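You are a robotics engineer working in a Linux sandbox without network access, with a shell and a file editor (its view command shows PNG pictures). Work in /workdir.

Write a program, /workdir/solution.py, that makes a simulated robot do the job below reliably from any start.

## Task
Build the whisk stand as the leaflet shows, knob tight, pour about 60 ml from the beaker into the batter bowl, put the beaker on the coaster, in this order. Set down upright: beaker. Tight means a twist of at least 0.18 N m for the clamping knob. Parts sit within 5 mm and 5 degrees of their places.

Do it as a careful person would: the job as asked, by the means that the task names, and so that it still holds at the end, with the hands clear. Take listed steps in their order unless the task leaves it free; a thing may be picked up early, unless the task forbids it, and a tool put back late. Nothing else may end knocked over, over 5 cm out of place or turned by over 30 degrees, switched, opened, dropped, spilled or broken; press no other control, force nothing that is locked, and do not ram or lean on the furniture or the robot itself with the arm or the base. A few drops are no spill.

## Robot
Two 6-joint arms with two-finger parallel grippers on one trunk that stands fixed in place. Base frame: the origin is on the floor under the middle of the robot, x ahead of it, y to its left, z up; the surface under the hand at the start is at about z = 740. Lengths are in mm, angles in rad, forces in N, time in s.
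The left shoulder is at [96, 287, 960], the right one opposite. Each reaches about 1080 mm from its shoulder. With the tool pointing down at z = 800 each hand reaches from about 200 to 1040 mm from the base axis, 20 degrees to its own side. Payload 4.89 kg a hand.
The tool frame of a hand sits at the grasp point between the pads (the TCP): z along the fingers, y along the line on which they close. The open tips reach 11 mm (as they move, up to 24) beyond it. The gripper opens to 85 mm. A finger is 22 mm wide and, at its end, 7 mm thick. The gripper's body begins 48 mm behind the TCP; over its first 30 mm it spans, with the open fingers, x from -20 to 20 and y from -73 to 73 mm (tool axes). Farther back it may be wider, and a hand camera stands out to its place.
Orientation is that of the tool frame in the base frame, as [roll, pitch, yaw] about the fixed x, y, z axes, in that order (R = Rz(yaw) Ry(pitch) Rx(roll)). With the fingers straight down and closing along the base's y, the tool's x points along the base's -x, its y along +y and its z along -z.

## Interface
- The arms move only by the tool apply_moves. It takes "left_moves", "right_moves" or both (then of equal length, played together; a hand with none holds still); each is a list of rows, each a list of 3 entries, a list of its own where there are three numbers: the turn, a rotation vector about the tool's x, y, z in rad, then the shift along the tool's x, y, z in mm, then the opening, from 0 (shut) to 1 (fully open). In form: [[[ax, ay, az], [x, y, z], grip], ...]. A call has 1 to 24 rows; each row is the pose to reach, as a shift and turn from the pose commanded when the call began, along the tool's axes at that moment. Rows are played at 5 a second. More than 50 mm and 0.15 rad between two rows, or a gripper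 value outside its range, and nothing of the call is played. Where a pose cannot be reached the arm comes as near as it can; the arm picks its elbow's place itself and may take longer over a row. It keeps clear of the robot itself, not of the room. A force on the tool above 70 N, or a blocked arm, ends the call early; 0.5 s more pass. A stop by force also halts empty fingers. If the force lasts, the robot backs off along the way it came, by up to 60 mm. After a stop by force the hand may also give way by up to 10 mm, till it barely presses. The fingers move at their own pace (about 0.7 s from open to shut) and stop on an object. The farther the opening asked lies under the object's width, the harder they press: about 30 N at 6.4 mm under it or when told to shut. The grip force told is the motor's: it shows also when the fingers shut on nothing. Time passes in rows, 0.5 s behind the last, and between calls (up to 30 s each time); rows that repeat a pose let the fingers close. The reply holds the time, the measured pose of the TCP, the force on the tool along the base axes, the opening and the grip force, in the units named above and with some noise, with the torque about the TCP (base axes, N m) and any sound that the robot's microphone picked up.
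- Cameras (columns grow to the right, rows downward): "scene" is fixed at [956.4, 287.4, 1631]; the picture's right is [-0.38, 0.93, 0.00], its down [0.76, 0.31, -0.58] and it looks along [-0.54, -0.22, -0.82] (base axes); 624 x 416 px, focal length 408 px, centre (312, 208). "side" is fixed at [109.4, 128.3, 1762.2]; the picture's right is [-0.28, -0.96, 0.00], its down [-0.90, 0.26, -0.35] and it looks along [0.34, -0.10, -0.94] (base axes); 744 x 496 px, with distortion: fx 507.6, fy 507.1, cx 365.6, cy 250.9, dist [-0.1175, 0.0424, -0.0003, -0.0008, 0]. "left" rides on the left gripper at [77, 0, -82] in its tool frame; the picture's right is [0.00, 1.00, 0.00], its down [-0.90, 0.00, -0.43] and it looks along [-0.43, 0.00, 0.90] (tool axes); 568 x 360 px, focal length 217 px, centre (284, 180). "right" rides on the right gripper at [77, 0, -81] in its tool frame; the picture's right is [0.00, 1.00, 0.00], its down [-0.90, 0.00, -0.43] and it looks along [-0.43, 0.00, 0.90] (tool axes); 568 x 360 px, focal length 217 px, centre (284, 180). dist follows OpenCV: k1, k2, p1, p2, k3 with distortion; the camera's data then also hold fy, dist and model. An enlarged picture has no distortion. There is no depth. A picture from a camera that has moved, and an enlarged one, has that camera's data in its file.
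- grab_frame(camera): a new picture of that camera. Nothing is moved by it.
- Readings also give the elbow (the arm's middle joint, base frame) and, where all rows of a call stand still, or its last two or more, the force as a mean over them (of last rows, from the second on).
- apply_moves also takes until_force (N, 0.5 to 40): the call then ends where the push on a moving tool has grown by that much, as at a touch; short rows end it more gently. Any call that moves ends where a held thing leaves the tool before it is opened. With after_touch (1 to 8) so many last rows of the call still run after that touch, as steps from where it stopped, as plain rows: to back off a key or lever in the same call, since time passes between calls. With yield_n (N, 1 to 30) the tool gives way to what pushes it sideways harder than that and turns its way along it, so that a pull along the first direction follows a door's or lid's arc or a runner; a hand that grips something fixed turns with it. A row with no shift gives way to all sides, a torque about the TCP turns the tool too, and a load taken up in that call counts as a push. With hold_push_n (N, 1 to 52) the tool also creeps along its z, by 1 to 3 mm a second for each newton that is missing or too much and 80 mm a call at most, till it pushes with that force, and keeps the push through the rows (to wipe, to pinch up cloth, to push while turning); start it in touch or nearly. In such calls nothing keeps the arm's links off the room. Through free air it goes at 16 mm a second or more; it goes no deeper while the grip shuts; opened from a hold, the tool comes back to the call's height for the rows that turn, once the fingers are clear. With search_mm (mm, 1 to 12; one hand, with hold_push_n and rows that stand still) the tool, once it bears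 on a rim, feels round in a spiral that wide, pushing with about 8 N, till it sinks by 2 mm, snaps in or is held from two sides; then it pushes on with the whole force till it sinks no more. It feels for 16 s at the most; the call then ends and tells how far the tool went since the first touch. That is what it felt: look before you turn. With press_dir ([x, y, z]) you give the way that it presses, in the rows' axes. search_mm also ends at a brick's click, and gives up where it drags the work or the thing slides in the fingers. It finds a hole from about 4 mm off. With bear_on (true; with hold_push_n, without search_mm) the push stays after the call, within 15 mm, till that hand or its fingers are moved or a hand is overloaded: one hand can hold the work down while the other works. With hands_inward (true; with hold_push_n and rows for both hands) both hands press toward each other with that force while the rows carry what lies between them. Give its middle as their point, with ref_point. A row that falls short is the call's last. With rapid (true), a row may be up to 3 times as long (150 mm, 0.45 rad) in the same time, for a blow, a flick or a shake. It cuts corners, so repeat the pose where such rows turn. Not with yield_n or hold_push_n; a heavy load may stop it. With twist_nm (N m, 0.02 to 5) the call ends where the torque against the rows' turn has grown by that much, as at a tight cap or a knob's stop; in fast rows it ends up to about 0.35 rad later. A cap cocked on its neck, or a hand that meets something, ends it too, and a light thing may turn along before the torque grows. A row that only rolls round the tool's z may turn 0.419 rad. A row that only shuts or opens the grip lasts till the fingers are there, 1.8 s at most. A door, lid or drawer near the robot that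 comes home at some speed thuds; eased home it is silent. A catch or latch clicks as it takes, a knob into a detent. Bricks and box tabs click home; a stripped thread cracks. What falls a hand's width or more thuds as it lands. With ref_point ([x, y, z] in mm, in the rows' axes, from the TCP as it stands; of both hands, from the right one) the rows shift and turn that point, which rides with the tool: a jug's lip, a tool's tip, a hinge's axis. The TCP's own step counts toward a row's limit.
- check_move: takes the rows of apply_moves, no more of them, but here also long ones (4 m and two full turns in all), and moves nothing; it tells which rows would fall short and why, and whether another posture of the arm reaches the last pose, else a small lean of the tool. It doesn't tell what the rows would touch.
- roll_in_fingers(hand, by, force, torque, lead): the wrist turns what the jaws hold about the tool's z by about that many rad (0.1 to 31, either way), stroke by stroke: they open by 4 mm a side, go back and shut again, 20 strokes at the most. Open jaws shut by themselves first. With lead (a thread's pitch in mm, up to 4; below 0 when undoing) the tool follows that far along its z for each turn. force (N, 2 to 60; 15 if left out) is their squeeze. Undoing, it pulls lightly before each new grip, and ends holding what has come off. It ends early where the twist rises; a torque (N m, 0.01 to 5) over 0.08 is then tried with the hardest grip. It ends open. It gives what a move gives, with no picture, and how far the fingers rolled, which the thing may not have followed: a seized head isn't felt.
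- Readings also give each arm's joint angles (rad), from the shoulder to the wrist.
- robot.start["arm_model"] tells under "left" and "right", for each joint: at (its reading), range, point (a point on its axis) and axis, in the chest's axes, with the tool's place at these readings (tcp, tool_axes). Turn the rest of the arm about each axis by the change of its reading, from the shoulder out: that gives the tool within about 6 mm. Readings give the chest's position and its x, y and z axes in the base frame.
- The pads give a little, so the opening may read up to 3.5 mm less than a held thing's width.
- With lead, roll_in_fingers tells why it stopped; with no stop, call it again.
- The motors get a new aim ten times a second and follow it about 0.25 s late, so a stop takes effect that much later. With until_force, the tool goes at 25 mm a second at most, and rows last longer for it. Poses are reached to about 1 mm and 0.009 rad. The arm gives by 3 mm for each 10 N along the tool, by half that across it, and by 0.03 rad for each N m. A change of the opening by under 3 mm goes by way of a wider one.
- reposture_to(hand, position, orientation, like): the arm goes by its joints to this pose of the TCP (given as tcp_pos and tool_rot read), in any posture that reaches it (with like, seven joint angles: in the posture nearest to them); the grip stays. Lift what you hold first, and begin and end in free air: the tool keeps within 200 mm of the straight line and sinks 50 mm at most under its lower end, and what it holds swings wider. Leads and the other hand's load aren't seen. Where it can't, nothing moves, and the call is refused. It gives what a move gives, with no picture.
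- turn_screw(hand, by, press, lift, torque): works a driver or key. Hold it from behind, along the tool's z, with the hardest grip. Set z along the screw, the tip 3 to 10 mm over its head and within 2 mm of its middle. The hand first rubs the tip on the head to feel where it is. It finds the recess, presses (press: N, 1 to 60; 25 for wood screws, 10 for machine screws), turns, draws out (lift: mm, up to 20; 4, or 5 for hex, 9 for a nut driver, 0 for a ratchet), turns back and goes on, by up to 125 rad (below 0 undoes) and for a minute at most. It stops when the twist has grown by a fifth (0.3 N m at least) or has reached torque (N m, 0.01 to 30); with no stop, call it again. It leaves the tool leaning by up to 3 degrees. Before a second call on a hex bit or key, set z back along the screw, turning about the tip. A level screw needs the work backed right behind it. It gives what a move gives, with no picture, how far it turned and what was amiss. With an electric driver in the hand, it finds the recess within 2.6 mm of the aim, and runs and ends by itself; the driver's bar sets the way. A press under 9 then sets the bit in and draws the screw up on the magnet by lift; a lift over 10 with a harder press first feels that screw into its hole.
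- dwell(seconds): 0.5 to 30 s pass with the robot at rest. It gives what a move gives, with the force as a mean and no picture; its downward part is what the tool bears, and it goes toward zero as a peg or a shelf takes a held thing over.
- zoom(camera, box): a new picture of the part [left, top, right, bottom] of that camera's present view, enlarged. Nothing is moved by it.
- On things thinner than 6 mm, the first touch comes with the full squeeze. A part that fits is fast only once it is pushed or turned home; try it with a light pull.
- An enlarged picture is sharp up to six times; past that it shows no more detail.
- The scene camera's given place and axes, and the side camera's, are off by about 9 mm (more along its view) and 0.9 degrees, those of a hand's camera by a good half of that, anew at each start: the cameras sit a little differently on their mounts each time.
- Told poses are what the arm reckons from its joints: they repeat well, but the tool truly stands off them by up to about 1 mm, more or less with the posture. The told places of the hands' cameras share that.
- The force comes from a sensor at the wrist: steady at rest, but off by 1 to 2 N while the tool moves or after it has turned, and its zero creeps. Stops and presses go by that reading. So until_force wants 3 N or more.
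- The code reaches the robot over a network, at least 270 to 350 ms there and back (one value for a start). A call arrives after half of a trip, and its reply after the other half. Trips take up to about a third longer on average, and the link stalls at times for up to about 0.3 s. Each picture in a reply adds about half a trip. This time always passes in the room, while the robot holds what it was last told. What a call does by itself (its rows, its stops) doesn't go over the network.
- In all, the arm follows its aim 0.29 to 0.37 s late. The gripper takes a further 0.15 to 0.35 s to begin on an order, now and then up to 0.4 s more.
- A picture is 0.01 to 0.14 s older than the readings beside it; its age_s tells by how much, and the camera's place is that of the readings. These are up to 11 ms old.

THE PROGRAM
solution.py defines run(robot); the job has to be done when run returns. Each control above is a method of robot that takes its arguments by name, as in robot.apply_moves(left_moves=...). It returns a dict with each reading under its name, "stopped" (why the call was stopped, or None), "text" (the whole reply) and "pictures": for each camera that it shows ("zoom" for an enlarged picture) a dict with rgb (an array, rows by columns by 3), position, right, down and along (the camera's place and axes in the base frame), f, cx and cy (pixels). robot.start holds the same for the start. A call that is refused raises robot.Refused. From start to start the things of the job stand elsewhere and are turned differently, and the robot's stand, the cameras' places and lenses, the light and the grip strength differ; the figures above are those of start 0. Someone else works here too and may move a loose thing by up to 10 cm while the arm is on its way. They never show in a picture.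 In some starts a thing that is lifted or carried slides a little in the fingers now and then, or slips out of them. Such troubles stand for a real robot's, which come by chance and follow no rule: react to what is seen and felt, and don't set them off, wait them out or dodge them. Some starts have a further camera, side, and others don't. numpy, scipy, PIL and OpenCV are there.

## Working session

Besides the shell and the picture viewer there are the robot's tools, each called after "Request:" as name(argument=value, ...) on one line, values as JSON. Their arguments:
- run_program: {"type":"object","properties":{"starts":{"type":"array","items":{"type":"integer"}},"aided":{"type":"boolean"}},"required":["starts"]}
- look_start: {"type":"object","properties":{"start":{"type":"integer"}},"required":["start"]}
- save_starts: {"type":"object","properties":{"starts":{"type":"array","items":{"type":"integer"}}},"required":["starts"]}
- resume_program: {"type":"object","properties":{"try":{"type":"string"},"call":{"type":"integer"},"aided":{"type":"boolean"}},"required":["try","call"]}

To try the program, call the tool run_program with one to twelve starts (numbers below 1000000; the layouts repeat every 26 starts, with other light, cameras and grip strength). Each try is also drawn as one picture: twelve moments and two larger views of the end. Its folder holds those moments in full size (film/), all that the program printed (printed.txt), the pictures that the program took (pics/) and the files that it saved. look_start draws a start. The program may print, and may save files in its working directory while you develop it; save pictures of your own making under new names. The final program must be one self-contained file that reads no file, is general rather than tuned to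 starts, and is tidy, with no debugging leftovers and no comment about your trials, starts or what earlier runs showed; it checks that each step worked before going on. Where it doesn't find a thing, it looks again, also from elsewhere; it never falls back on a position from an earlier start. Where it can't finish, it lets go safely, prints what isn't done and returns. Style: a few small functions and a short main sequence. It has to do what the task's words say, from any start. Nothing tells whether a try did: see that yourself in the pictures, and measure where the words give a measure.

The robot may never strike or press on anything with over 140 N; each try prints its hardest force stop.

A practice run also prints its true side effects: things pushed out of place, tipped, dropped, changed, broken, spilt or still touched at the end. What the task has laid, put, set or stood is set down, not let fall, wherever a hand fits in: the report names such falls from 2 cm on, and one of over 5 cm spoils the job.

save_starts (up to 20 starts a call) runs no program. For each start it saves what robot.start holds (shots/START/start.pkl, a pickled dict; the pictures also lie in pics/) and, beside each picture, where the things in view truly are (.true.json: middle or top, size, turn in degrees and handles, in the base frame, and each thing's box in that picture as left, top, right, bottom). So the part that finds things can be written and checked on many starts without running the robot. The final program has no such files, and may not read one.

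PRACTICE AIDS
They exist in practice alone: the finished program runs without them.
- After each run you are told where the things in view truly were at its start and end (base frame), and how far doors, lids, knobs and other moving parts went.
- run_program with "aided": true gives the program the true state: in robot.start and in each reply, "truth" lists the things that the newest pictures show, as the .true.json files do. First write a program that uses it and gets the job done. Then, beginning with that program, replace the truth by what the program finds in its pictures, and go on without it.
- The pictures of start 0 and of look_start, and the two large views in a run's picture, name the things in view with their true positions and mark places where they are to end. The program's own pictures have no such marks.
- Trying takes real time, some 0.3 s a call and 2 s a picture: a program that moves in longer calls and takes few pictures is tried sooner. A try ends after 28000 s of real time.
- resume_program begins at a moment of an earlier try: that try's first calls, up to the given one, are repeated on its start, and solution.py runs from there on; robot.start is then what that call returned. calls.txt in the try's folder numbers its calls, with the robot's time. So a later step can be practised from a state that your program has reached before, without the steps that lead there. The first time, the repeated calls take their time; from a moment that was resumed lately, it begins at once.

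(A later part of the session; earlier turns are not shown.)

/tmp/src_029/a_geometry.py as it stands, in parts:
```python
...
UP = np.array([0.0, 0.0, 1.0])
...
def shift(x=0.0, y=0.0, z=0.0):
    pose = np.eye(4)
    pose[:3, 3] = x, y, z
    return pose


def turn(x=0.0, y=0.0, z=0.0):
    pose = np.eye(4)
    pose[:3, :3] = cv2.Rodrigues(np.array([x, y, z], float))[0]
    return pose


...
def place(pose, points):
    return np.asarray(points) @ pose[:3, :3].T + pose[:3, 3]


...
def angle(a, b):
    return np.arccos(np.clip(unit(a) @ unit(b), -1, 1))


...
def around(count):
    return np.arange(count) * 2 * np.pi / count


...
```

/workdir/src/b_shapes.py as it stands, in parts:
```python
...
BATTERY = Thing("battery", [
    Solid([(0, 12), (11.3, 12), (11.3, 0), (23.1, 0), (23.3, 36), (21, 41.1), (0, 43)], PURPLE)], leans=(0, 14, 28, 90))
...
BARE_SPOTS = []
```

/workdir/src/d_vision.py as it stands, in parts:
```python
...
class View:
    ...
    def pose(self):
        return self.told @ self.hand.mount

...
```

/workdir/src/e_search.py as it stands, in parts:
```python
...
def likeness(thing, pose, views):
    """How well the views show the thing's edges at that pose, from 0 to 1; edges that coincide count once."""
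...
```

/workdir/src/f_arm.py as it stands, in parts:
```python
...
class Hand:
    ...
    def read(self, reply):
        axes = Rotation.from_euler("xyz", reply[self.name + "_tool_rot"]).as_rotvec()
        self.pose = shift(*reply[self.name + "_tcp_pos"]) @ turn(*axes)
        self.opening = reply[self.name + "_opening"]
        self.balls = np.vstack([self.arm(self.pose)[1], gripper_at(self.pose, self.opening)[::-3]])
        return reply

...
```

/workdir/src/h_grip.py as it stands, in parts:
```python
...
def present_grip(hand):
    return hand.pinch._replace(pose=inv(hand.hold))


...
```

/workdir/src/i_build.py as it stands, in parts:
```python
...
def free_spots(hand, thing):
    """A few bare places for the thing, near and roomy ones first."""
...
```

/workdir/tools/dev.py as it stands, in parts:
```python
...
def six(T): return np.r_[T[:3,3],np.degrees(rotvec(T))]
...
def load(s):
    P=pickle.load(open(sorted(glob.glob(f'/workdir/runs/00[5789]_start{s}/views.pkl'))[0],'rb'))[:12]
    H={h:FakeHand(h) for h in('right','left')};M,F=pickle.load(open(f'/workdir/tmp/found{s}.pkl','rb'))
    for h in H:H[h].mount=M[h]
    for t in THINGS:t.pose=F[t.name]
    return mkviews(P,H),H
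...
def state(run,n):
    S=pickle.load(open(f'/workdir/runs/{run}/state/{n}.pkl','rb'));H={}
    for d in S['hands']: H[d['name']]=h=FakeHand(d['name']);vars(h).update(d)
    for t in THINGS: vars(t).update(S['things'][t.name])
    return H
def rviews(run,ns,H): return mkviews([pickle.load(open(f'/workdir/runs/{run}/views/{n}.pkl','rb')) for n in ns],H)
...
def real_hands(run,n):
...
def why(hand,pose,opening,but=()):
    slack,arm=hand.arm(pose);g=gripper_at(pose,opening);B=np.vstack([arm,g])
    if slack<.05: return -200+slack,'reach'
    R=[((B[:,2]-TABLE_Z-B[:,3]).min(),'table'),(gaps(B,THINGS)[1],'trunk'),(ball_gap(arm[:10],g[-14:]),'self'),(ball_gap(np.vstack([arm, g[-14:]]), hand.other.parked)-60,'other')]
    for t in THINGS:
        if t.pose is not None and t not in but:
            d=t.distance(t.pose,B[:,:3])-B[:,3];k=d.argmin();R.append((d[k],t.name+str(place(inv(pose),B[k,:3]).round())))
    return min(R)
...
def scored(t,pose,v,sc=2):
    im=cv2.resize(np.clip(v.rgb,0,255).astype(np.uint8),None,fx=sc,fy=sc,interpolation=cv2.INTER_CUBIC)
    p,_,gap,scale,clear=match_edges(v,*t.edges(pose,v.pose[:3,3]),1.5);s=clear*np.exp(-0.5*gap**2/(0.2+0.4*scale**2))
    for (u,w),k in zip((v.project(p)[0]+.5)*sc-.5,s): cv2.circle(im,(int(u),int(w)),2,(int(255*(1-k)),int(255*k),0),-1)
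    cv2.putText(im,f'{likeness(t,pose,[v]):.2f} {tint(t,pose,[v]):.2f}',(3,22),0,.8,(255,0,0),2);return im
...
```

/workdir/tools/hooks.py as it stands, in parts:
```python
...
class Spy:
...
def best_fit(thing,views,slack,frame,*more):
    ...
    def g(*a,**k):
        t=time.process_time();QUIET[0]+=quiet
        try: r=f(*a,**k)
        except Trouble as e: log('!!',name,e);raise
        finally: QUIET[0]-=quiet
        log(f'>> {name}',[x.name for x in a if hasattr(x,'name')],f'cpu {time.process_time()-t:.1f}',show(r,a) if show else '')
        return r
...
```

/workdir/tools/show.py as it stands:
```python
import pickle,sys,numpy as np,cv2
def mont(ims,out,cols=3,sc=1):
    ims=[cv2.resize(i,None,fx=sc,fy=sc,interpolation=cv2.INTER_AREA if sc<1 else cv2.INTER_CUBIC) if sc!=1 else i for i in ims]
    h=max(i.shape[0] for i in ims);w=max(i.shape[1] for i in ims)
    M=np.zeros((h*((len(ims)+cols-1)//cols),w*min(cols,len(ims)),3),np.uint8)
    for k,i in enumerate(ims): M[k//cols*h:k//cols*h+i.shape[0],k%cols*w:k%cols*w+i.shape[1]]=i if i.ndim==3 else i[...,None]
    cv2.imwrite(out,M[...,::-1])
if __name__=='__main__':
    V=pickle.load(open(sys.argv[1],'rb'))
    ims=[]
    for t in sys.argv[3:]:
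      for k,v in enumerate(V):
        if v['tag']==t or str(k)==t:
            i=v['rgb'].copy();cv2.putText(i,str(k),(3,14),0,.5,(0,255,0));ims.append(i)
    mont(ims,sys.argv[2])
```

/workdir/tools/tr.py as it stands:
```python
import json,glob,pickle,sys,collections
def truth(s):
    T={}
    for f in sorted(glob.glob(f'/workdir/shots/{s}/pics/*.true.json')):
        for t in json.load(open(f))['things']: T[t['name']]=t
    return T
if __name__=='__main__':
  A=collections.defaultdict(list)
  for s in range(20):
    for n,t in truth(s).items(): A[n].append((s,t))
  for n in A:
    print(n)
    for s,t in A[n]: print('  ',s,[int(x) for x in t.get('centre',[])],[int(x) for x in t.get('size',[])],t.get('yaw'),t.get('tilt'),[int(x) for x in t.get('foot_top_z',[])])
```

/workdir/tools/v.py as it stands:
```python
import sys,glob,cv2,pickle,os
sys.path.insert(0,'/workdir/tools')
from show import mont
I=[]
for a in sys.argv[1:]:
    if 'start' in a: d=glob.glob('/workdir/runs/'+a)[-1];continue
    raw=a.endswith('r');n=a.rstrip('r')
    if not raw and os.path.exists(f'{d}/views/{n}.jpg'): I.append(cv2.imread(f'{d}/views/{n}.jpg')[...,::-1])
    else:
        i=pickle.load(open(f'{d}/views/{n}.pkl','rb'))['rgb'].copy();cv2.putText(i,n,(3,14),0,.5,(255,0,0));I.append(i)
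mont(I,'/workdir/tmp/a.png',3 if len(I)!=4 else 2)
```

Request:
run_program(starts=[105,107,109,111,113,115,117,119], aided=true)

```text
start 105: the program ran to its end; ended at 987 s after 297 calls; force stops 0; side effects: none; picture: runs/034_start105/film.png
truly, at the start (base frame, mm): whisk stand foot middle [533.0, -29.0, 774.0], turned -86.0 degrees; steel column middle [391.0, -118.0, 823.0], turned -115.0 degrees; batter bowl middle [548.0, 210.0, 786.0], turned -128.0 degrees; holder arm middle [305.0, -81.0, 757.0], turned 106.0 degrees; geared whisk middle [613.0, -222.0, 768.0], turned 24.0 degrees; clamping knob middle [375.0, -242.0, 797.0], turned -122.0 degrees; blender motor middle [563.0, -379.0, 804.0], turned -55.0 degrees; battery pack middle [385.0, -372.0, 770.0], turned 28.0 degrees; beaker middle [318.0, 271.0, 791.0], turned -137.0 degrees; coaster middle [323.0, 134.0, 752.0], turned 46.0 degrees; whisk holder middle [546.0, -215.0, 813.0], turned -90.0 degrees; column rest middle [361.0, -240.0, 766.0], turned -90.0 degrees; yellow backdrop board middle [471.0, -30.0, 744.0], turned -90.0 degrees; whisk stand leaflet middle [785.0, 151.0, 873.0], turned -93.0 degrees; tea towel middle [635.0, 447.0, 761.0], its own corners [[753.0, 466.0, 741.0], [626.0, 520.0, 741.0], [568.0, 380.0, 741.0], [595.0, 336.0, 740.0]], 22% lying open
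truly, at the end (base frame, mm): whisk stand foot middle [533.0, -28.0, 775.0], turned -86.0 degrees; steel column middle [538.0, -115.0, 840.0], turned 4.0 degrees; batter bowl middle [532.0, 9.0, 802.0], turned 38.0 degrees; holder arm middle [533.0, -54.0, 893.0], turned -86.0 degrees; geared whisk middle [530.0, -8.0, 858.0], turned 172.0 degrees; clamping knob middle [537.0, -114.0, 916.0], turned -65.0 degrees; blender motor middle [529.0, -6.0, 980.0], turned -137.0 degrees; battery pack middle [531.0, -5.0, 1058.0], turned -91.0 degrees; beaker middle [318.0, 271.0, 791.0], turned -137.0 degrees; coaster middle [323.0, 134.0, 753.0], turned 46.0 degrees
Trouble: the battery slipped out.
Trouble: the battery slid in the fingers.
Trouble: the battery does not go in.
Trouble: the battery does not go in.
Trouble: there is no room for the battery as it is held.
Trouble: there is no room for the battery as it is held.
Trouble: there is no room for the battery as it is held.
Trouble: there is no room for the battery as it is held.
Not done: fit the battery, check the bowl, lay the coaster flat, pour, put the beaker on the coaster

start 107: the program ran to its end; ended at 851 s after 260 calls; force stops 0; side effects: none; picture: runs/034_start107/film.png
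truly, at the start (base frame, mm): whisk stand foot middle [541.0, -33.0, 774.0], turned -102.0 degrees; steel column middle [612.0, -325.0, 823.0], turned 89.0 degrees; batter bowl middle [528.0, 196.0, 786.0], turned -90.0 degrees; holder arm middle [365.0, -51.0, 758.0], turned -90.0 degrees; geared whisk middle [572.0, -376.0, 819.0], turned -77.0 degrees; clamping knob middle [362.0, -304.0, 796.0], turned -90.0 degrees; blender motor middle [626.0, -400.0, 804.0], turned 81.0 degrees; battery pack middle [393.0, -420.0, 769.0], turned 103.0 degrees; beaker middle [354.0, 304.0, 791.0], turned 117.0 degrees; coaster middle [309.0, 184.0, 752.0], turned -13.0 degrees; whisk holder middle [547.0, -244.0, 813.0], turned -90.0 degrees; whisk stand leaflet middle [766.0, 119.0, 873.0], turned -90.0 degrees; tea towel middle [636.0, 447.0, 762.0], its own corners [[753.0, 466.0, 741.0], [626.0, 520.0, 741.0], [568.0, 379.0, 741.0], [595.0, 336.0, 741.0]], 22% lying open; column rest middle [362.0, -271.0, 766.0], turned -90.0 degrees; yellow backdrop board middle [470.0, -60.0, 744.0], turned -90.0 degrees
truly, at the end (base frame, mm): whisk stand foot middle [541.0, -33.0, 774.0], turned -102.0 degrees; steel column middle [523.0, -117.0, 839.0], turned -102.0 degrees; batter bowl middle [550.0, 6.0, 802.0], turned -10.0 degrees; holder arm middle [536.0, -58.0, 892.0], turned -102.0 degrees; geared whisk middle [546.0, -12.0, 857.0], turned -137.0 degrees; clamping knob middle [524.0, -116.0, 916.0], turned -76.0 degrees; blender motor middle [546.0, -10.0, 979.0], turned 1.0 degrees; battery pack middle [546.0, -8.0, 1045.0], turned 8.0 degrees; beaker middle [329.0, 186.0, 799.0], turned 87.0 degrees; coaster middle [329.0, 184.0, 752.0], turned -14.0 degrees
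About 60 ml are poured.
Done.

start 109: the program ran to its end; ended at 896 s after 285 calls; force stops 0; side effects: none; picture: runs/034_start109/film.png
truly, at the start (base frame, mm): whisk stand foot middle [711.0, 17.0, 774.0], turned -90.0 degrees; steel column middle [566.0, -340.0, 823.0], turned 116.0 degrees; batter bowl middle [731.0, 253.0, 786.0], turned -90.0 degrees; holder arm middle [566.0, 30.0, 758.0], turned -90.0 degrees; geared whisk middle [841.0, -352.0, 765.0], turned 8.0 degrees; clamping knob middle [561.0, -223.0, 797.0], turned -90.0 degrees; blender motor middle [657.0, -255.0, 804.0], turned 88.0 degrees; battery pack middle [674.0, -346.0, 769.0], turned 31.0 degrees; beaker middle [526.0, 324.0, 791.0], turned -79.0 degrees; coaster middle [537.0, 194.0, 752.0], turned -163.0 degrees; column rest middle [561.0, -190.0, 766.0], turned -90.0 degrees; whisk holder middle [746.0, -165.0, 813.0], turned -90.0 degrees
truly, at the end (base frame, mm): whisk stand foot middle [711.0, 18.0, 774.0], turned -90.0 degrees; steel column middle [711.0, -69.0, 839.0], turned 0.0 degrees; batter bowl middle [713.0, 54.0, 802.0], turned -149.0 degrees; holder arm middle [712.0, -8.0, 892.0], turned -91.0 degrees; geared whisk middle [712.0, 40.0, 858.0], turned 159.0 degrees; clamping knob middle [711.0, -68.0, 916.0], turned -60.0 degrees; blender motor middle [712.0, 42.0, 980.0], turned 87.0 degrees; battery pack middle [712.0, 43.0, 1045.0], turned 161.0 degrees; beaker middle [537.0, 196.0, 799.0], turned -84.0 degrees; coaster middle [537.0, 194.0, 753.0], turned -164.0 degrees
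Trouble: the knob slid in the fingers.
Trouble: the battery slid in the fingers.
About 60 ml are poured.
Done.

start 111: the program ran to its end; ended at 833 s after 246 calls; force stops 0; side effects: none; picture: runs/034_start111/film.png
truly, at the start (base frame, mm): whisk stand foot middle [567.0, 17.0, 774.0], turned -91.0 degrees; steel column middle [657.0, -261.0, 823.0], turned 176.0 degrees; batter bowl middle [607.0, 262.0, 786.0], turned -76.0 degrees; holder arm middle [424.0, 53.0, 758.0], turned -70.0 degrees; geared whisk middle [519.0, -467.0, 763.0], turned 19.0 degrees; clamping knob middle [415.0, -222.0, 797.0], turned -91.0 degrees; blender motor middle [624.0, -425.0, 764.0], turned -6.0 degrees; battery pack middle [694.0, -178.0, 768.0], turned -180.0 degrees; beaker middle [429.0, 342.0, 791.0], turned -62.0 degrees; coaster middle [428.0, 196.0, 752.0], turned -91.0 degrees; whisk holder middle [600.0, -166.0, 813.0], turned -91.0 degrees; column rest middle [415.0, -189.0, 766.0], turned -91.0 degrees; yellow backdrop board middle [527.0, 20.0, 744.0], turned -91.0 degrees
truly, at the end (base frame, mm): whisk stand foot middle [567.0, 18.0, 774.0], turned -90.0 degrees; steel column middle [566.0, -69.0, 839.0], turned -90.0 degrees; batter bowl middle [568.0, 54.0, 802.0], turned -147.0 degrees; holder arm middle [567.0, -8.0, 892.0], turned -91.0 degrees; geared whisk middle [567.0, 39.0, 857.0], turned -11.0 degrees; clamping knob middle [566.0, -68.0, 916.0], turned 117.0 degrees; blender motor middle [567.0, 41.0, 980.0], turned -176.0 degrees; battery pack middle [567.0, 42.0, 1045.0], turned -68.0 degrees; beaker middle [427.0, 195.0, 799.0], turned -90.0 degrees; coaster middle [428.0, 197.0, 753.0], turned -90.0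 degrees
About 60 ml are poured.
Done.

start 113: the program ran to its end; ended at 1481 s after 463 calls; force stops 0; side effects: none; picture: runs/034_start113/film.png
truly, at the start (base frame, mm): whisk stand foot middle [565.0, 57.0, 774.0], turned -88.0 degrees; steel column middle [799.0, -53.0, 753.0], turned -92.0 degrees; batter bowl middle [578.0, 315.0, 786.0], turned -88.0 degrees; holder arm middle [416.0, 67.0, 758.0], turned -92.0 degrees; geared whisk middle [479.0, -52.0, 771.0], turned -155.0 degrees; clamping knob middle [422.0, -188.0, 797.0], turned -88.0 degrees; blender motor middle [433.0, -395.0, 765.0], turned 21.0 degrees; battery pack middle [804.0, -96.0, 761.0], turned -177.0 degrees; beaker middle [442.0, 327.0, 791.0], turned 86.0 degrees; coaster middle [420.0, 230.0, 752.0], turned -88.0 degrees; whisk holder middle [605.0, -125.0, 813.0], turned -88.0 degrees; column rest middle [421.0, -155.0, 766.0], turned -88.0 degrees
truly, at the end (base frame, mm): whisk stand foot middle [565.0, 57.0, 774.0], turned -88.0 degrees; steel column middle [568.0, -29.0, 839.0], turned -88.0 degrees; batter bowl middle [565.0, 93.0, 802.0], turned -99.0 degrees; holder arm middle [566.0, 31.0, 892.0], turned -89.0 degrees; geared whisk middle [565.0, 78.0, 858.0], turned -134.0 degrees; clamping knob middle [568.0, -28.0, 916.0], turned -58.0 degrees; blender motor middle [564.0, 80.0, 980.0], turned 72.0 degrees; battery pack middle [564.0, 81.0, 1045.0], turned -177.0 degrees; beaker middle [420.0, 231.0, 799.0], turned 94.0 degrees; coaster middle [420.0, 230.0, 753.0], turned -88.0 degrees
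Trouble: the battery slipped out.
Trouble: the column is blocked by something.
Trouble: the column slipped out.
Trouble: the knob slid in the fingers.
Trouble: the whisk is not where it was.
Trouble: the beaker slipped out.
About 60 ml are poured.
Done.

start 115: the program ran to its end; ended at 886 s after 277 calls; force stops 0; side effects: none; picture: runs/034_start115/film.png
truly, at the start (base frame, mm): whisk stand foot middle [461.0, 17.0, 775.0], turned -90.0 degrees; steel column middle [411.0, -161.0, 823.0], turned -70.0 degrees; batter bowl middle [471.0, 237.0, 787.0], turned 101.0 degrees; holder arm middle [274.0, 56.0, 759.0], turned 116.0 degrees; geared whisk middle [651.0, -153.0, 763.0], turned 72.0 degrees; clamping knob middle [299.0, -220.0, 797.0], turned -23.0 degrees; blender motor middle [232.0, -149.0, 796.0], turned 163.0 degrees; battery pack middle [378.0, -318.0, 770.0], turned 57.0 degrees; beaker middle [337.0, 357.0, 792.0], turned 15.0 degrees; coaster middle [271.0, 208.0, 753.0], turned 4.0 degrees; whisk holder middle [496.0, -165.0, 813.0], turned -90.0 degrees; yellow backdrop board middle [421.0, 20.0, 745.0], turned -90.0 degrees; whisk stand leaflet middle [711.0, 189.0, 873.0], turned -91.0 degrees; column rest middle [311.0, -190.0, 766.0], turned -90.0 degrees; tea towel middle [585.0, 497.0, 761.0], its own corners [[703.0, 516.0, 741.0], [576.0, 570.0, 741.0], [518.0, 429.0, 741.0], [545.0, 386.0, 740.0]], 22% lying open
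truly, at the end (base frame, mm): whisk stand foot middle [461.0, 18.0, 774.0], turned -90.0 degrees; steel column middle [461.0, -69.0, 839.0], turned 0.0 degrees; batter bowl middle [462.0, 55.0, 802.0], turned 100.0 degrees; holder arm middle [461.0, -8.0, 892.0], turned -90.0 degrees; geared whisk middle [460.0, 39.0, 857.0], turned 37.0 degrees; clamping knob middle [461.0, -68.0, 916.0], turned -113.0 degrees; blender motor middle [460.0, 41.0, 980.0], turned 164.0 degrees; battery pack middle [460.0, 42.0, 1045.0], turned -60.0 degrees; beaker middle [271.0, 206.0, 799.0], turned -14.0 degrees; coaster middle [271.0, 208.0, 752.0], turned 4.0 degrees; tea towel middle [585.0, 497.0, 761.0], its own corners [[703.0, 516.0, 741.0], [576.0, 570.0, 741.0], [518.0, 430.0, 741.0], [545.0, 386.0, 740.0]], 22% lying open
Trouble: the bowl is not where it was.
About 60 ml are poured.
Done.

start 117: the program ran to its end; ended at 1029 s after 311 calls; force stops 0; side effects: none; picture: runs/034_start117/film.png
truly, at the start (base frame, mm): whisk stand foot middle [490.0, 33.0, 774.0], turned 75.0 degrees; steel column middle [485.0, -448.0, 753.0], turned -179.0 degrees; batter bowl middle [482.0, 259.0, 786.0], turned -91.0 degrees; holder arm middle [311.0, 18.0, 758.0], turned -91.0 degrees; geared whisk middle [254.0, -47.0, 776.0], turned 93.0 degrees; clamping knob middle [300.0, -235.0, 796.0], turned -91.0 degrees; blender motor middle [558.0, -344.0, 804.0], turned 124.0 degrees; battery pack middle [374.0, -341.0, 769.0], turned -152.0 degrees; beaker middle [306.0, 330.0, 791.0], turned 87.0 degrees; coaster middle [301.0, 177.0, 752.0], turned 3.0 degrees; whisk holder middle [487.0, -181.0, 813.0], turned -91.0 degrees; tea towel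 middle [586.0, 497.0, 762.0], its own corners [[703.0, 516.0, 741.0], [576.0, 570.0, 741.0], [518.0, 429.0, 741.0], [545.0, 386.0, 741.0]], 22% lying open; yellow backdrop board middle [416.0, 6.0, 744.0], turned -91.0 degrees; whisk stand leaflet middle [717.0, 191.0, 873.0], turned -91.0 degrees
truly, at the end (base frame, mm): whisk stand foot middle [491.0, 33.0, 774.0], turned 75.0 degrees; steel column middle [513.0, 117.0, 839.0], turned -15.0 degrees; batter bowl middle [481.0, -2.0, 802.0], turned -137.0 degrees; holder arm middle [497.0, 58.0, 892.0], turned 74.0 degrees; geared whisk middle [484.0, 13.0, 857.0], turned 95.0 degrees; clamping knob middle [513.0, 115.0, 916.0], turned 104.0 degrees; blender motor middle [484.0, 11.0, 979.0], turned -131.0 degrees; battery pack middle [484.0, 10.0, 1045.0], turned -136.0 degrees; beaker middle [300.0, 176.0, 799.0], turned 57.0 degrees; coaster middle [301.0, 176.0, 752.0], turned 3.0 degrees; tea towel middle [586.0, 497.0, 762.0], its own corners [[703.0, 516.0, 741.0], [576.0, 570.0, 741.0], [518.0, 429.0, 741.0], [545.0, 386.0, 741.0]], 22% lying open
Trouble: the column does not go in.
About 60 ml are poured.
Done.

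start 119: the program ran to its end; ended at 793 s after 240 calls; force stops 0; side effects: none; picture: runs/034_start119/film.png
truly, at the start (base frame, mm): whisk stand foot middle [557.0, -53.0, 774.0], turned -87.0 degrees; steel column middle [342.0, -91.0, 815.0], turned 0.0 degrees; batter bowl middle [558.0, 165.0, 786.0], turned 11.0 degrees; holder arm middle [411.0, -47.0, 758.0], turned -87.0 degrees; geared whisk middle [619.0, -439.0, 766.0], turned 53.0 degrees; clamping knob middle [418.0, -300.0, 796.0], turned -87.0 degrees; blender motor middle [403.0, -404.0, 804.0], turned 125.0 degrees; battery pack middle [803.0, -223.0, 761.0], turned -32.0 degrees; beaker middle [425.0, 293.0, 791.0], turned -27.0 degrees; coaster middle [409.0, 118.0, 752.0], turned -87.0 degrees; whisk holder middle [600.0, -234.0, 813.0], turned -87.0 degrees; column rest middle [416.0, -267.0, 766.0], turned -87.0 degrees; yellow backdrop board middle [517.0, -53.0, 744.0], turned -87.0 degrees
truly, at the end (base frame, mm): whisk stand foot middle [557.0, -53.0, 774.0], turned -87.0 degrees; steel column middle [560.0, -140.0, 839.0], turned 93.0 degrees; batter bowl middle [555.0, -15.0, 802.0], turned 133.0 degrees; holder arm middle [558.0, -79.0, 892.0], turned -88.0 degrees; geared whisk middle [556.0, -32.0, 857.0], turned 76.0 degrees; clamping knob middle [560.0, -139.0, 916.0], turned 61.0 degrees; blender motor middle [555.0, -30.0, 979.0], turned -106.0 degrees; battery pack middle [555.0, -28.0, 1045.0], turned -5.0 degrees; beaker middle [409.0, 116.0, 799.0], turned 123.0 degrees; coaster middle [409.0, 118.0, 752.0], turned -87.0 degrees
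About 60 ml are poured.
Done.
```

```bash
cd /workdir; n=$(grep -n "mount \['motor'\]" runs/034_start105/log.txt | tail -1 | cut -d: -f1); tail -n +$n runs/034_start105/log.txt | grep -v '^#.*g=85' | sed 's/M=\[[^]]*\]//' | cut -c1-230 | head -120
```

```text
>> mount ['motor'] cpu 8.8 
>> choose ['battery'] cpu 1.2 right grip [   4.06   -0.72   34.85  -13.53 -154.48   -3.  ] w 46.6 open 72.6 posture [ -0.25 405.86  42.52   0.43  -0.03   0.07]
>> choose ['battery'] cpu 1.2 right grip [   4.06   -0.72   34.85  -13.53 -154.48   -3.  ] w 46.6 open 72.6 posture [ -0.25 405.86  42.52   0.43  -0.03   0.07]
   fit battery v[204, 206] like 0.54 moved [0.41 0.46 1.28 0.08 0.69 0.  ] at [ 384.38 -372.29  748.63] err [-0.57 -0.3   0.13] tilt 0.2/0 yaw -0.4/28.0
#207 708s apply r n=7 g=73  p=[388.0, -373.0, 828.7] F=[-0.6, -0.2, -0.5]  op=72.8 
   fit battery v[204, 206, 208] like 0.55 moved [-0.03  0.01  0.06  0.08  0.13  0.  ] at [ 384.29 -372.25  748.69] err [-0.61 -0.29  0.19] tilt 0.3/0 yaw -0.4/28.0
#209 712s apply r n=4 g=73 {'until_force': 8} p=[388.5, -372.9, 783.9] F=[-0.1, 0.1, 0.1]  op=72.8 
#210 715s apply r n=2 g=0  p=[388.6, -372.9, 784.0] F=[-0.1, -0.3, 0.3]  op=46.7 
#211 717s apply r n=7 g=0  p=[388.4, -372.9, 813.5] F=[-0.3, -0.2, -1.8]  op=46.7 
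   fit battery v[212] like 0.57 moved [ 0.06 -0.42 -0.13  0.01 -0.01  0.  ] at [ 384.07 -372.42  778.34] err [-0.83 -0.45  0.84] tilt 0.3/0 yaw -0.4/28.0
   fit battery v[212] like 0.59 moved [ 0.19 -0.55 -0.31  0.04 -0.27  0.02] at [ 384.12 -372.58  778.56] err [-0.87 -0.59  1.06] tilt 0.1/0 yaw -0.4/28.0
>> check_hold ['right'] cpu 0.8 battery hold [-11.28  -0.42  33.59  13.5  154.16   3.09] err [-0.83 -0.45  0.84] tilt 0.3/0 yaw -0.4/28.0
>> fetch ['battery'] cpu 4.4 
#213 721s apply r n=21 g=0  p=[418.1, -349.3, 946.2] F=[-0.5, -1.1, 0.1]  op=0.0 stopped in row 8 (right hand): the held thing left the tool; the commanded pose is now the measured one
!! mount the battery slipped out
#214 724s apply r n=4 g=0 {'until_force': 25} p=[417.3, -349.8, 999.7] F=[-0.6, -0.1, -0.2]  op=0.0 
>> back_off [] cpu 0.0 
>> find [] cpu 34.6 
      battery [ 389.16 -445.31  759.94    1.32  118.19  134.65] 0.53 err [-1.39  5.   -1.23] tilt 82.6/90 yaw 178.8/0.0
      whisk holder [ 544.61 -215.07  748.9    -0.      0.      0.01] 0.25 err [ 1.45 -1.47  0.9 ] tilt 0.0/0 yaw 0.0/-90.0
   fit battery v[243, 245] like 0.37 moved [-0.08 -1.64  0.92 -2.92 -0.2   3.11] at [ 390.25 -447.06  761.95] err [-1.47  3.36 -0.31] tilt 85.5/90 yaw -178.1/0.0
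>> tell_way_up ['battery'] cpu 1.9 
>> choose ['battery'] cpu 0.4 right grip [ -0.01   6.9   32.9  100.74 100.91 -41.73] w 46.6 open 72.6 posture [  0.08 336.54  -4.47   0.04  -0.71   1.5 ]
>> choose ['battery'] cpu 0.4 right grip [ -0.01   6.9   32.9  100.74 100.91 -41.73] w 46.6 open 72.6 posture [  0.08 336.54  -4.47   0.04  -0.71   1.5 ]
   fit battery v[247, 249] like 0.49 moved [ 0.49 -0.53  0.7  -5.62 -0.13 -2.26] at [ 389.9  -447.67  764.75] err [-0.98  2.83  0.39] tilt 91.1/90 yaw 179.7/0.0
#250 848s apply r n=6 g=73  p=[389.3, -414.8, 815.6] F=[-0.6, 1.3, 1.8]  op=73.3 
   fit battery v[247, 249, 251] like 0.44 moved [ 0.16 -0.08 -0.31  0.07 -0.   -0.  ] at [ 390.05 -447.74  764.42] err [-0.83  2.75  0.08] tilt 91.0/90 yaw 179.7/0.0
#252 852s apply r n=4 g=73 {'until_force': 8} p=[390.4, -414.0, 770.8] F=[0.1, -0.2, 0.2]  op=73.3 
#253 854s apply r n=2 g=0  p=[390.4, -413.9, 771.0] F=[-0.4, -0.2, 0.3]  op=46.4 
#254 857s apply r n=6 g=0  p=[390.2, -414.1, 800.4] F=[0.3, -0.3, -1.5]  op=46.4 
   fit battery v[255] like 0.26 moved [ 0.35 -0.    0.35 -0.    0.    0.  ] at [ 390.14 -448.43  793.76] err [0.26 2.07 0.46] tilt 90.9/90 yaw 179.7/0.0
   fit battery v[255] like 0.55 moved [  3.22   0.   -11.09   0.24  -2.43   0.45] at [ 390.08 -442.21  802.66] err [ 0.25  8.28 10.27] tilt 88.5/90 yaw 179.5/0.0
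>> check_hold ['right'] cpu 0.8 battery hold [  21.22    0.06   18.57 -101.76 -103.02   40.12] err [ 0.25  8.28 10.27] tilt 88.5/90 yaw 179.5/0.0
#256 859s apply r n=2 g=0 {'until_force': 8} p=[389.9, -419.6, 801.4] F=[0.2, 0.3, -0.8]  op=46.4 
#257 863s apply r n=23 g=0 {'until_force': 4} p=[390.2, -420.2, 771.1] F=[0.3, 0.3, 1.2]  op=46.4 stopped in row 13 (right hand): the force on the tool changed by as much as was asked; the commanded pose now lies on the row's line
#258 865s apply r n=2 g=67  p=[390.2, -420.2, 771.1] F=[0.1, -0.1, 0.1]  op=66.4 
#259 866s apply r n=4 g=67  p=[390.3, -420.2, 826.6] F=[0.0, -0.2, -0.5]  op=66.4 
!! fetch the battery slid in the fingers
!! mount the battery slid in the fingers
#260 874s apply r n=10 g=67 {'until_force': 25} p=[389.4, -419.4, 999.4] F=[0.4, -0.6, -0.2]  op=66.4 
>> back_off [] cpu 0.0 
>> choose ['battery'] cpu 0.5 right grip [ -0.02   7.03  25.28  87.12  87.35 -55.5 ] w 46.6 open 72.6 posture [ -0.09 319.83  28.49  -0.04  -0.45   1.67]
>> choose ['battery'] cpu 0.5 right grip [ -0.02   7.03  25.28  87.12  87.35 -55.5 ] w 46.6 open 72.6 posture [ -0.09 319.83  28.49  -0.04  -0.45   1.67]
   fit battery v[262, 264] like 0.38 moved [-0.88 -2.26  0.44  0.22 -0.   -0.05] at [ 389.15 -450.    764.77] err [-0.71  6.49  0.52] tilt 90.8/90 yaw 179.6/0.0
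#265 886s apply r n=6 g=73  p=[388.9, -425.2, 816.4] F=[-0.1, 0.0, 0.4]  op=73.3 
   fit battery v[262, 264, 266] like 0.39 moved [  0.03  -4.61   0.03   0.31 -11.12   0.03] at [ 389.16 -454.62  764.66] err [-0.68  1.88  0.55] tilt 90.4/90 yaw 179.6/0.0
#267 891s apply r n=4 g=73 {'until_force': 8} p=[388.1, -429.0, 772.2] F=[0.4, -0.3, 0.5]  op=73.3 
#268 894s apply r n=2 g=0  p=[388.1, -429.1, 772.3] F=[0.7, -0.4, 0.3]  op=46.4 
#269 896s apply r n=6 g=0  p=[388.3, -429.3, 801.6] F=[0.3, -0.4, -1.1]  op=46.4 
   fit battery v[270] like 0.23 moved [-0.1   0.01 -0.12 -0.    0.01  0.  ] at [ 389.48 -454.67  794.01] err [-0.36  1.83  0.93] tilt 90.3/90 yaw 179.6/0.0
   fit battery v[270] like 0.38 moved [ 4.26  0.06 -3.82  0.02 -1.91 -0.05] at [ 388.57 -456.98  798.38] err [-1.43 -0.49  6.01] tilt 88.4/90 yaw 179.6/0.0
>> check_hold ['right'] cpu 0.9 battery hold [ 23.61   0.04  14.79 -88.6  -88.5   53.97] err [-1.43 -0.49  6.01] tilt 88.4/90 yaw 179.6/0.0
>> fetch ['battery'] cpu 4.0 
#271 903s apply r n=24 g=0  p=[571.2, -56.1, 1075.2] F=[2.1, -0.6, -2.1]  op=46.4 
#272 905s apply r n=5 g=0  p=[567.0, -6.2, 1095.3] F=[1.5, -0.8, -2.3]  op=46.4 
   fit battery v[273] like 0.40 moved [ 0.22 -0.04  0.08  0.01  0.01 -0.02] at [ 569.41   -6.   1067.31] err [-6.54 -0.88 -0.19] tilt 0.3/178 yaw -85.5/-91.0
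   fit battery v[273] like 0.48 moved [-4.73 -0.5   3.05  0.09 -1.43  0.04] at [ 574.93   -6.   1070.26] err [-1.56 -0.93  2.76] tilt 1.4/178 yaw -85.6/-91.0
>> check_hold ['right'] cpu 0.8 battery hold [ 23.83  -0.01  14.87  88.67 -88.79 -54.72] err [-6.54 -0.88 -0.19] tilt 0.3/178 yaw -85.5/-91.0
   fit motor v[274] like 0.45 moved [-0.51  0.21 -0.05 -0.01  0.    0.  ] at [528.89  -4.95 923.88] err [-2.18  0.02 -0.12] tilt 0.0/1 yaw -85.5/-136.0
#275 909s apply r n=4 g=0  p=[526.6, -4.9, 1089.4] F=[2.2, -0.6, -2.2]  op=46.4 
   fit battery v[276] like 0.40 moved [-0.01 -0.01 -0.06  0.01  0.03 -0.02] at [ 528.95   -4.39 1061.46] err [-5.99 -0.52 -0.04] tilt 0.4/178 yaw -85.4/-91.0
   fit battery v[276] like 0.44 moved [ 0.35 -0.35 -0.78  0.04  0.05 -0.11] at [ 528.18   -4.84 1061.46] err [-6.76 -0.93 -0.04] tilt 0.3/178 yaw -85.4/-91.0
>> check_hold ['right'] cpu 0.8 battery hold [ 23.82  -0.03  14.8   88.65 -88.78 -54.76] err [-5.99 -0.52 -0.04] tilt 0.4/178 yaw -85.4/-91.0
#277 912s apply r n=4 g=0 {'until_force': 8} p=[526.5, -4.6, 1067.9] F=[-0.2, -0.1, -1.0]  op=46.4 
#278 914s apply r n=10 g=0 {'until_force': 8} p=[526.4, -4.4, 1063.7] F=[-0.2, 0.4, 0.8]  op=46.4 stopped in row 5 (right hand): the force on the tool changed by as much as was asked; the commanded pose now lies on the row's line,
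>> lower ['right'] cpu 0.0 11.9
#279 932s apply r n=2 g=0 {'hold_push_n': 10, 'search_mm': 5, 'press_dir': [0.89, -0.0, 0.45]} p=[527.2, -9.4, 1064.2] F=[0.6, 2.5, 6.7]  op=46.4 the right tool went since the first touch: [0.4, -4.6, 0.6]
#280 933s apply r n=8 g=0 {'until_force': 5} p=[527.5, -9.9, 1063.6] F=[-0.6, -0.5, 1.0]  op=46.4 stopped in row 3 (right hand): the force on the tool changed by as much as was asked; the commanded pose now lies on the row's line,
>> lower ['right'] cpu 0.0 11.8
!! insert the battery does not go in
!! mount the battery does not go in
#281 937s apply r n=4 g=0 {'until_force': 25} p=[528.2, -10.4, 1113.8] F=[-0.1, 0.2, -1.7]  op=46.4 
>> back_off [] cpu 0.0 
>> fetch ['battery'] cpu 0.0 
#282 939s apply r n=5 g=0  p=[566.2, -4.8, 1095.3] F=[-0.5, 0.3, -1.3]  op=46.4 
   fit battery v[283] like 0.39 moved [ 0.1  -0.04  0.03  0.01 -0.03 -0.01] at [ 568.45   -4.6  1067.24] err [-6.43 -0.52 -0.26] tilt 0.3/178 yaw -85.4/-91.0
   fit battery v[283] like 0.44 moved [ 0.52 -0.45 -0.8   0.02 -0.04 -0.1 ] at [ 567.57   -5.12 1067.24] err [-7.32 -1.02 -0.26] tilt 0.3/178 yaw -85.4/-91.0
>> check_hold ['right'] cpu 0.7 battery hold [ 23.92  -0.08  14.84  88.66 -88.81 -54.75] err [-6.43 -0.52 -0.26] tilt 0.3/178 yaw -85.4/-91.0
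   fit motor v[284] like 0.44 moved [ 0.45 -0.72 -0.03 -0.02  0.    0.  ] at [529.34  -5.68 923.85] err [-1.73 -0.69 -0.15] tilt 0.0/1 yaw -85.5/-137.0
#285 942s apply r n=3 g=0  p=[527.0, -6.5, 1089.7] F=[0.3, 0.1, -1.3]  op=46.4 
   fit battery v[286] like 0.41 moved [ 0.29 -0.03 -0.01  0.   -0.   -0.  ] at [ 529.12   -6.34 1061.38] err [-6.76 -1.27 -0.12] tilt 0.3/178 yaw -85.5/-91.0
   fit battery v[286] like 0.44 moved [ 0.64 -0.23 -0.61  0.   -0.02 -0.03] at [ 528.45   -6.61 1061.35] err [-7.44 -1.53 -0.15] tilt 0.3/178 yaw -85.5/-91.0
>> check_hold ['right'] cpu 0.7 battery hold [ 24.21  -0.11  14.84  88.66 -88.82 -54.75] err [-6.76 -1.27 -0.12] tilt 0.3/178 yaw -85.5/-91.0
#287 946s apply r n=4 g=0 {'until_force': 8} p=[526.6, -5.3, 1067.3] F=[-0.3, 0.3, -0.8]  op=46.4 
#288 948s apply r n=9 g=0 {'until_force': 8} p=[526.6, -5.1, 1063.6] F=[-0.1, -0.1, 1.3]  op=46.4 stopped in row 5 (right hand): the force on the tool changed by as much as was asked; the commanded pose now lies on the row's line,
>> lower ['right'] cpu 0.0 11.5
#289 965s apply r n=2 g=0 {'hold_push_n': 10, 'search_mm': 5, 'press_dir': [0.9, -0.01, 0.44]} p=[522.6, -5.7, 1063.4] F=[1.6, 1.3, 7.2]  op=46.4 the right tool went since the first touch: [-4.3, -0.5, -0.2]
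#290 966s apply r n=8 g=0 {'until_force': 5} p=[522.4, -5.7, 1063.6] F=[0.5, -0.6, 2.5]  op=46.4 stopped in row 3 (right hand): the force on the tool changed by as much as was asked; the commanded pose now lies on the row's line, 
>> lower ['right'] cpu 0.0 11.5
!! insert the battery does not go in
!! mount the battery does not go in
#291 970s apply r n=4 g=0 {'until_force': 25} p=[523.1, -6.2, 1112.9] F=[0.0, 0.1, -1.0]  op=46.4 
>> back_off [] cpu 0.0 
!! fetch there is no room for the battery as it is held
!! put_aside there is no room for the battery as it is held
!! mount there is no room for the battery as it is held
>> back_off [] cpu 0.0 
!! fetch there is no room for the battery as it is held
!! put_aside there is no room for the battery as it is held
!! mount there is no room for the battery as it is held
>> back_off [] cpu 0.0 
!! fetch there is no room for the battery as it is held
!! put_aside there is no room for the battery as it is held
!! mount there is no room for the battery as it is held
>> back_off [] cpu 0.0 
!! fetch there is no room for the battery as it is held
!! put_aside there is no room for the battery as it is held
!! mount there is no room for the battery as it is held
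>> back_off [] cpu 0.0 
!! fetch there is no room for the battery as it is held
!! put_aside there is no room for the battery as it is held
#292 972s apply r n=2 g=0 {'until_force': 8} p=[523.0, -6.2, 1112.9] F=[0.0, -0.1, -1.4]  op=46.4 
#293 976s apply r n=24 g=0 {'until_force': 4} p=[523.4, -6.2, 1064.2] F=[0.6, 0.3, 1.3]  op=46.4 stopped in row 19 (right hand): the force on the tool changed by as much as was asked; the commanded pose now lies on the row's line,
#294 978s apply r n=2 g=67  p=[523.3, -6.2, 1064.2] F=[0.3, 0.0, 0.5]  op=66.9 
#295 980s apply r n=4 g=67  p=[523.0, -6.8, 1119.4] F=[-0.1, 0.2, 0.0]  op=66.9 
#296 986s apply r n=24 g=67  p=[414.3, -594.8, 1144.2] F=[-0.4, -0.3, 0.3]  op=66.9 
#297 987s apply r n=3 g=67  p=[407.4, -600.0, 1148.2] F=[-0.6, 0.0, 0.0]  op=66.9 
end 987.3 cpu 242.747177362
```

```bash
cd /workdir && python3 tools/v.py 034_start105 243 245 247 249 251 255 262 264 266 270 273 276; cat > tmp/f3.py <<'E'
exec(open('/workdir/tools/dev.py').read())
R='034_start105';hands=real_hands(R,291);BARE_SPOTS[:]=pickle.load(open(f'runs/{R}/state/291.pkl','rb'))['spots']
h=hands[0];g=present_grip(h);print(len(BARE_SPOTS),free_spots(h,BATTERY),np.degrees(angle(g.pose[:3,2],-UP)),six(g.pose))
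for s in free_spots(h,BATTERY)[:2]:
  for a in around(6): print(why(h,shift(*s)@turn(z=a)@g.pose,g.width+20,[BATTERY]))
E
python3 tmp/f3.py
```

```text
466 [array([ 346., -556.,  740.]), array([ 490., -532.,  740.]), array([ 562., -508.,  740.]), array([ 418., -556.,  740.]), array([ 634., -508.,  740.]), array([ 466., -460.,  740.])] 63.01564043527846 [  0.08  -2.23  28.31 -88.66  88.82  54.75]
(np.float64(-199.95591010153802), 'reach')
(np.float64(-200.05280107963577), 'reach')
(np.float64(-28.51410032555964), 'table')
(np.float64(-28.51410032555964), 'table')
(np.float64(-201.87870145889474), 'reach')
(np.float64(-28.51410032555964), 'table')
(np.float64(-28.51410032555964), 'table')
(np.float64(-200.13606921747035), 'reach')
(np.float64(-28.51410032555964), 'table')
(np.float64(-28.51410032555964), 'table')
(np.float64(-200.23025134312346), 'reach')
(np.float64(-28.51410032555964), 'table')
```

View /workdir/tmp/a.png

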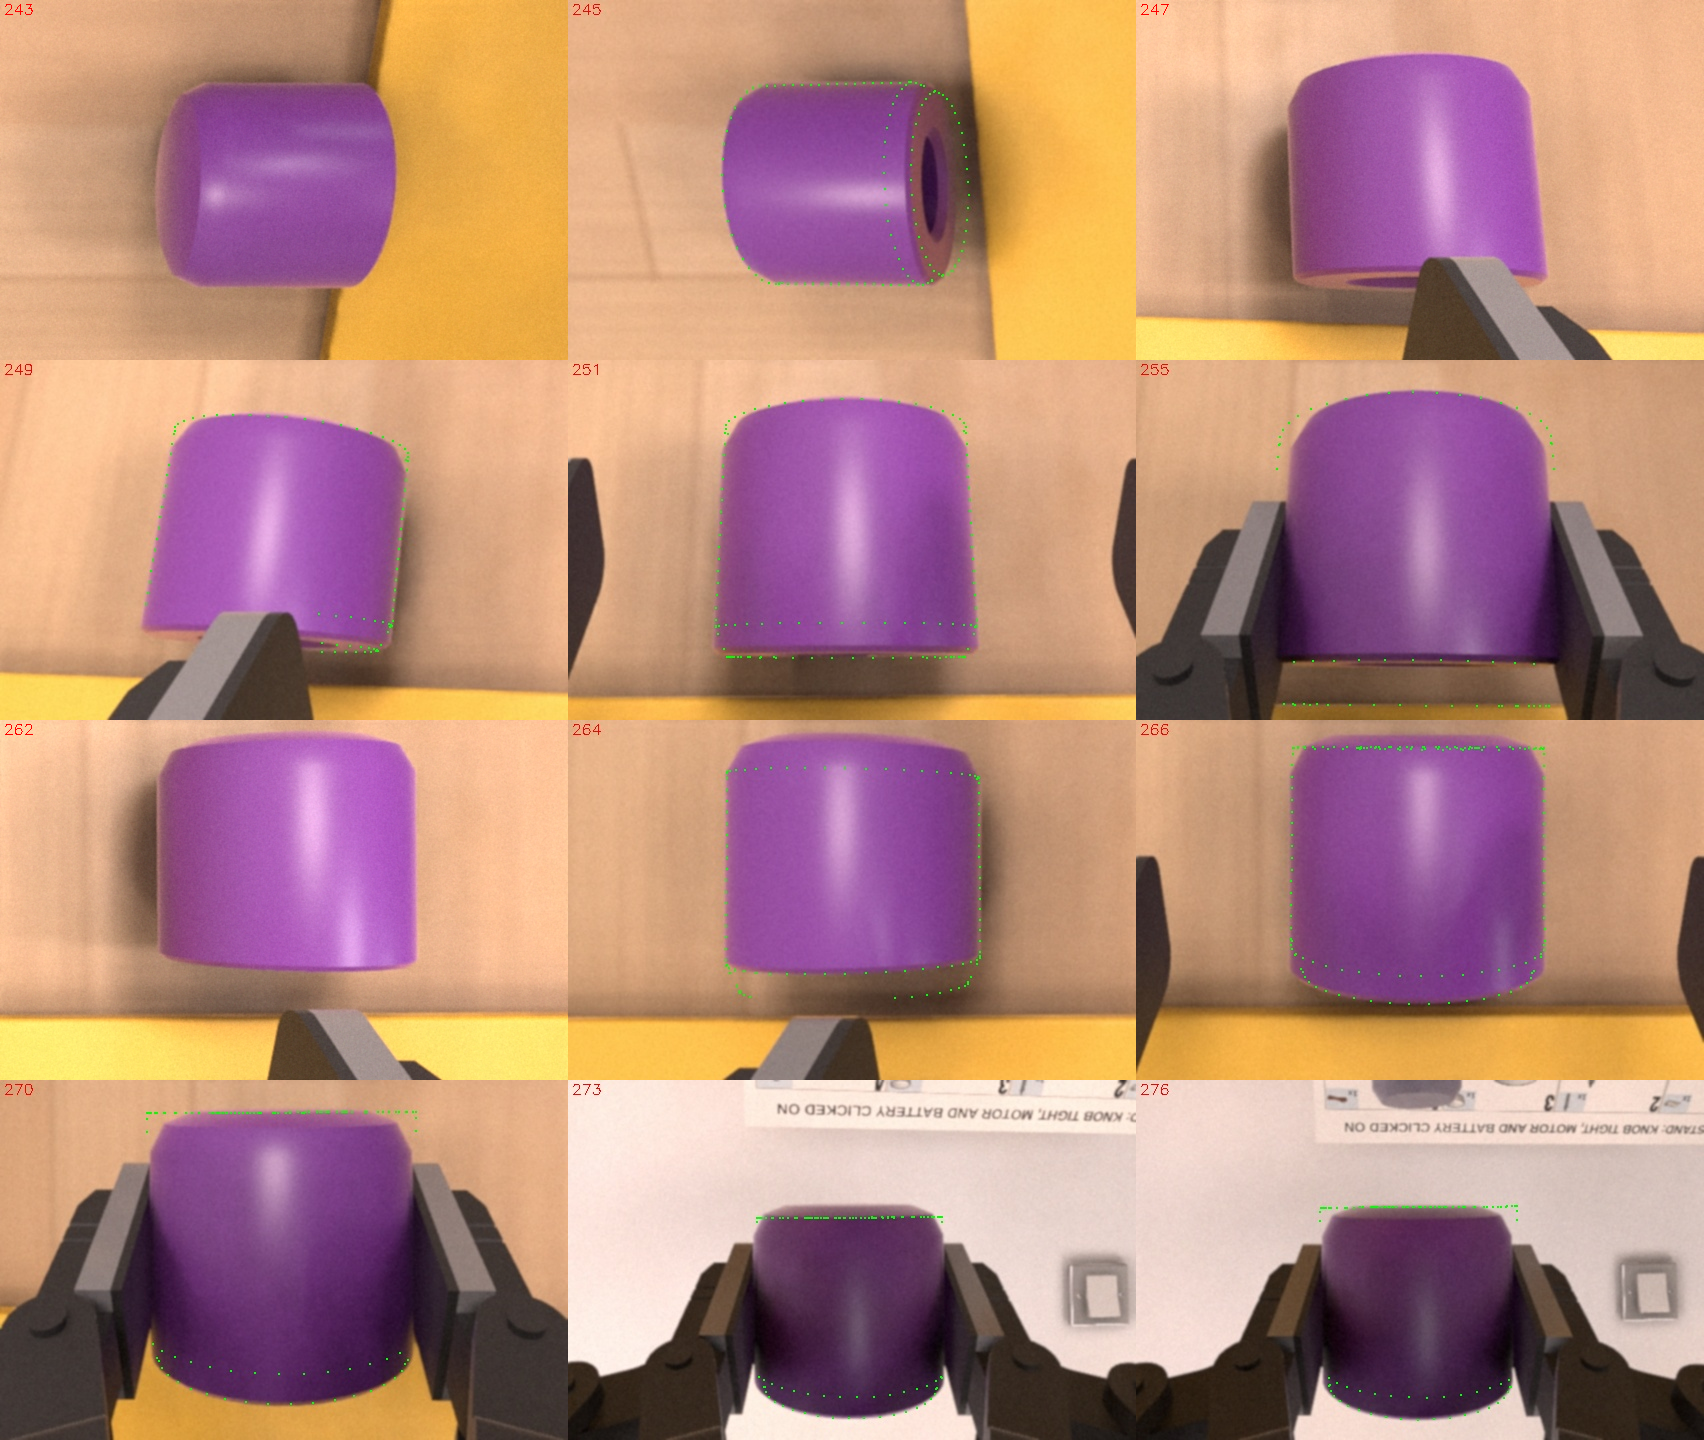

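```bash
cd /workdir && cat tools/dims.py | head -40; cat > tmp/f4.py <<'E'
exec(open('/workdir/tools/dev.py').read())
R='034_start105';I=[]
for ns in([243,245],[247,249],[247,249,251],[262,264]):
    H=state(R,ns[-1]);V=rviews(R,ns,H);t=BATTERY;w=t.pose
    t.pose=w@shift(*t.middle)@turn(x=np.pi)@shift(*-t.middle)
    r=best_fit(t,V,t.slack,shift(*t.centre),30)
    print(ns,'wrong %.3f right %.3f'%(likeness(t,w,V),likeness(t,r,V)),place(r,t.middle),r[:3,2])
    if len(ns)==2:
      for v in V: I+=[scored(t,w,v,1)[:,100:470],scored(t,r,v,1)[:,100:470]]
mont(I,'tmp/a.png',4,1.2)
E
python3 tmp/f4.py
```

```text
def refine_dims(build,par,cases,reaches=(3,2,1.5,1,1,.7,.7,.7),fixed=(),slack=FREE):
    """cases: list of [pose, views]"""
    keys=[k for k in par if k not in fixed]
    for reach in reaches:
        th=Thing('x',build(types.SimpleNamespace(**par)))
        dt=Solid.distance_table;Solid.distance_table=lambda s:None
        alt=[build(types.SimpleNamespace(**{**par,k:par[k]+1e-5})) for k in keys];Solid.distance_table=dt
        F=[]
        for ci,(pose,views) in enumerate(cases):
          for v in views:
            eye=place(inv(pose),v.pose[:3,3])
            E=lambda S:np.vstack([s.edges(eye) for s in S if s.drawn])
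            rows=E(th.solids);D=[]
            for a in alt:
                e=E(a);D.append((e-rows)[:,:3]/1e-5 if e.shape==rows.shape else rows[:,:3]*0)
            D=np.stack(D,1)
            rays=rows[:,:3]+unit(eye-rows[:,:3])*np.geomspace(1.5,130,18)[:,None,None]
            ok=th.distance(np.eye(4),rays,True).min(0)>-.3
            pts=place(pose,rows[:,:3]);ok&=sample(v.free,v.project(pts)[0])>0
            if not ok.any():continue
            p,ac,gap,sc,cl=match_edges(v,pts[ok],rows[ok,3:]@pose[:3,:3].T,reach)
            J=np.zeros((len(p),len(cases),6));J[:,ci]=in_frame(np.c_[ac,np.cross(p,ac)],pose)
            F.append((np.c_[J.reshape(len(p),-1),np.einsum('nkj,nj->nk',D[ok],ac@pose[:3,:3])],gap,np.hypot(.5*sc,.2*reach),cl))
        sl=np.r_[np.tile(slack,len(cases)),np.ones(len(keys))*1.5];A=list(map(np.concatenate,zip(*F)))
        ch=solve(*A,sl,0*sl)
        for ci,c in enumerate(cases): c[0]=c[0]@step(ch[6*ci:6*ci+6])
        for k,c in zip(keys,ch[6*len(cases):]): par[k]+=c
    print({k:round(float(x),1) for k,x in par.items()},'med gap',np.median(abs(A[1][A[3]>.5])).round(2))
    for c in cases: print('   ',six(c[0]))
    return Thing('x',build(types.SimpleNamespace(**par)))
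def fitsize(im,w=420,h=330):
    s=min(w/im.shape[1],h/im.shape[0]);return cv2.resize(im,None,fx=s,fy=s,interpolation=cv2.INTER_AREA)
[243, 245] wrong 0.331 right 0.448 [ 389.67 -429.66  763.42] [-0.01 -1.    0.01]
[247, 249] wrong 0.506 right 0.521 [ 390.1  -428.53  764.15] [-0.01 -1.    0.  ]
[247, 249, 251] wrong 0.495 right 0.535 [ 390.17 -428.56  764.05] [-0.   -1.    0.01]
[262, 264] wrong 0.365 right 0.435 [ 389.29 -434.96  764.43] [-0.01 -1.   -0.01]
```

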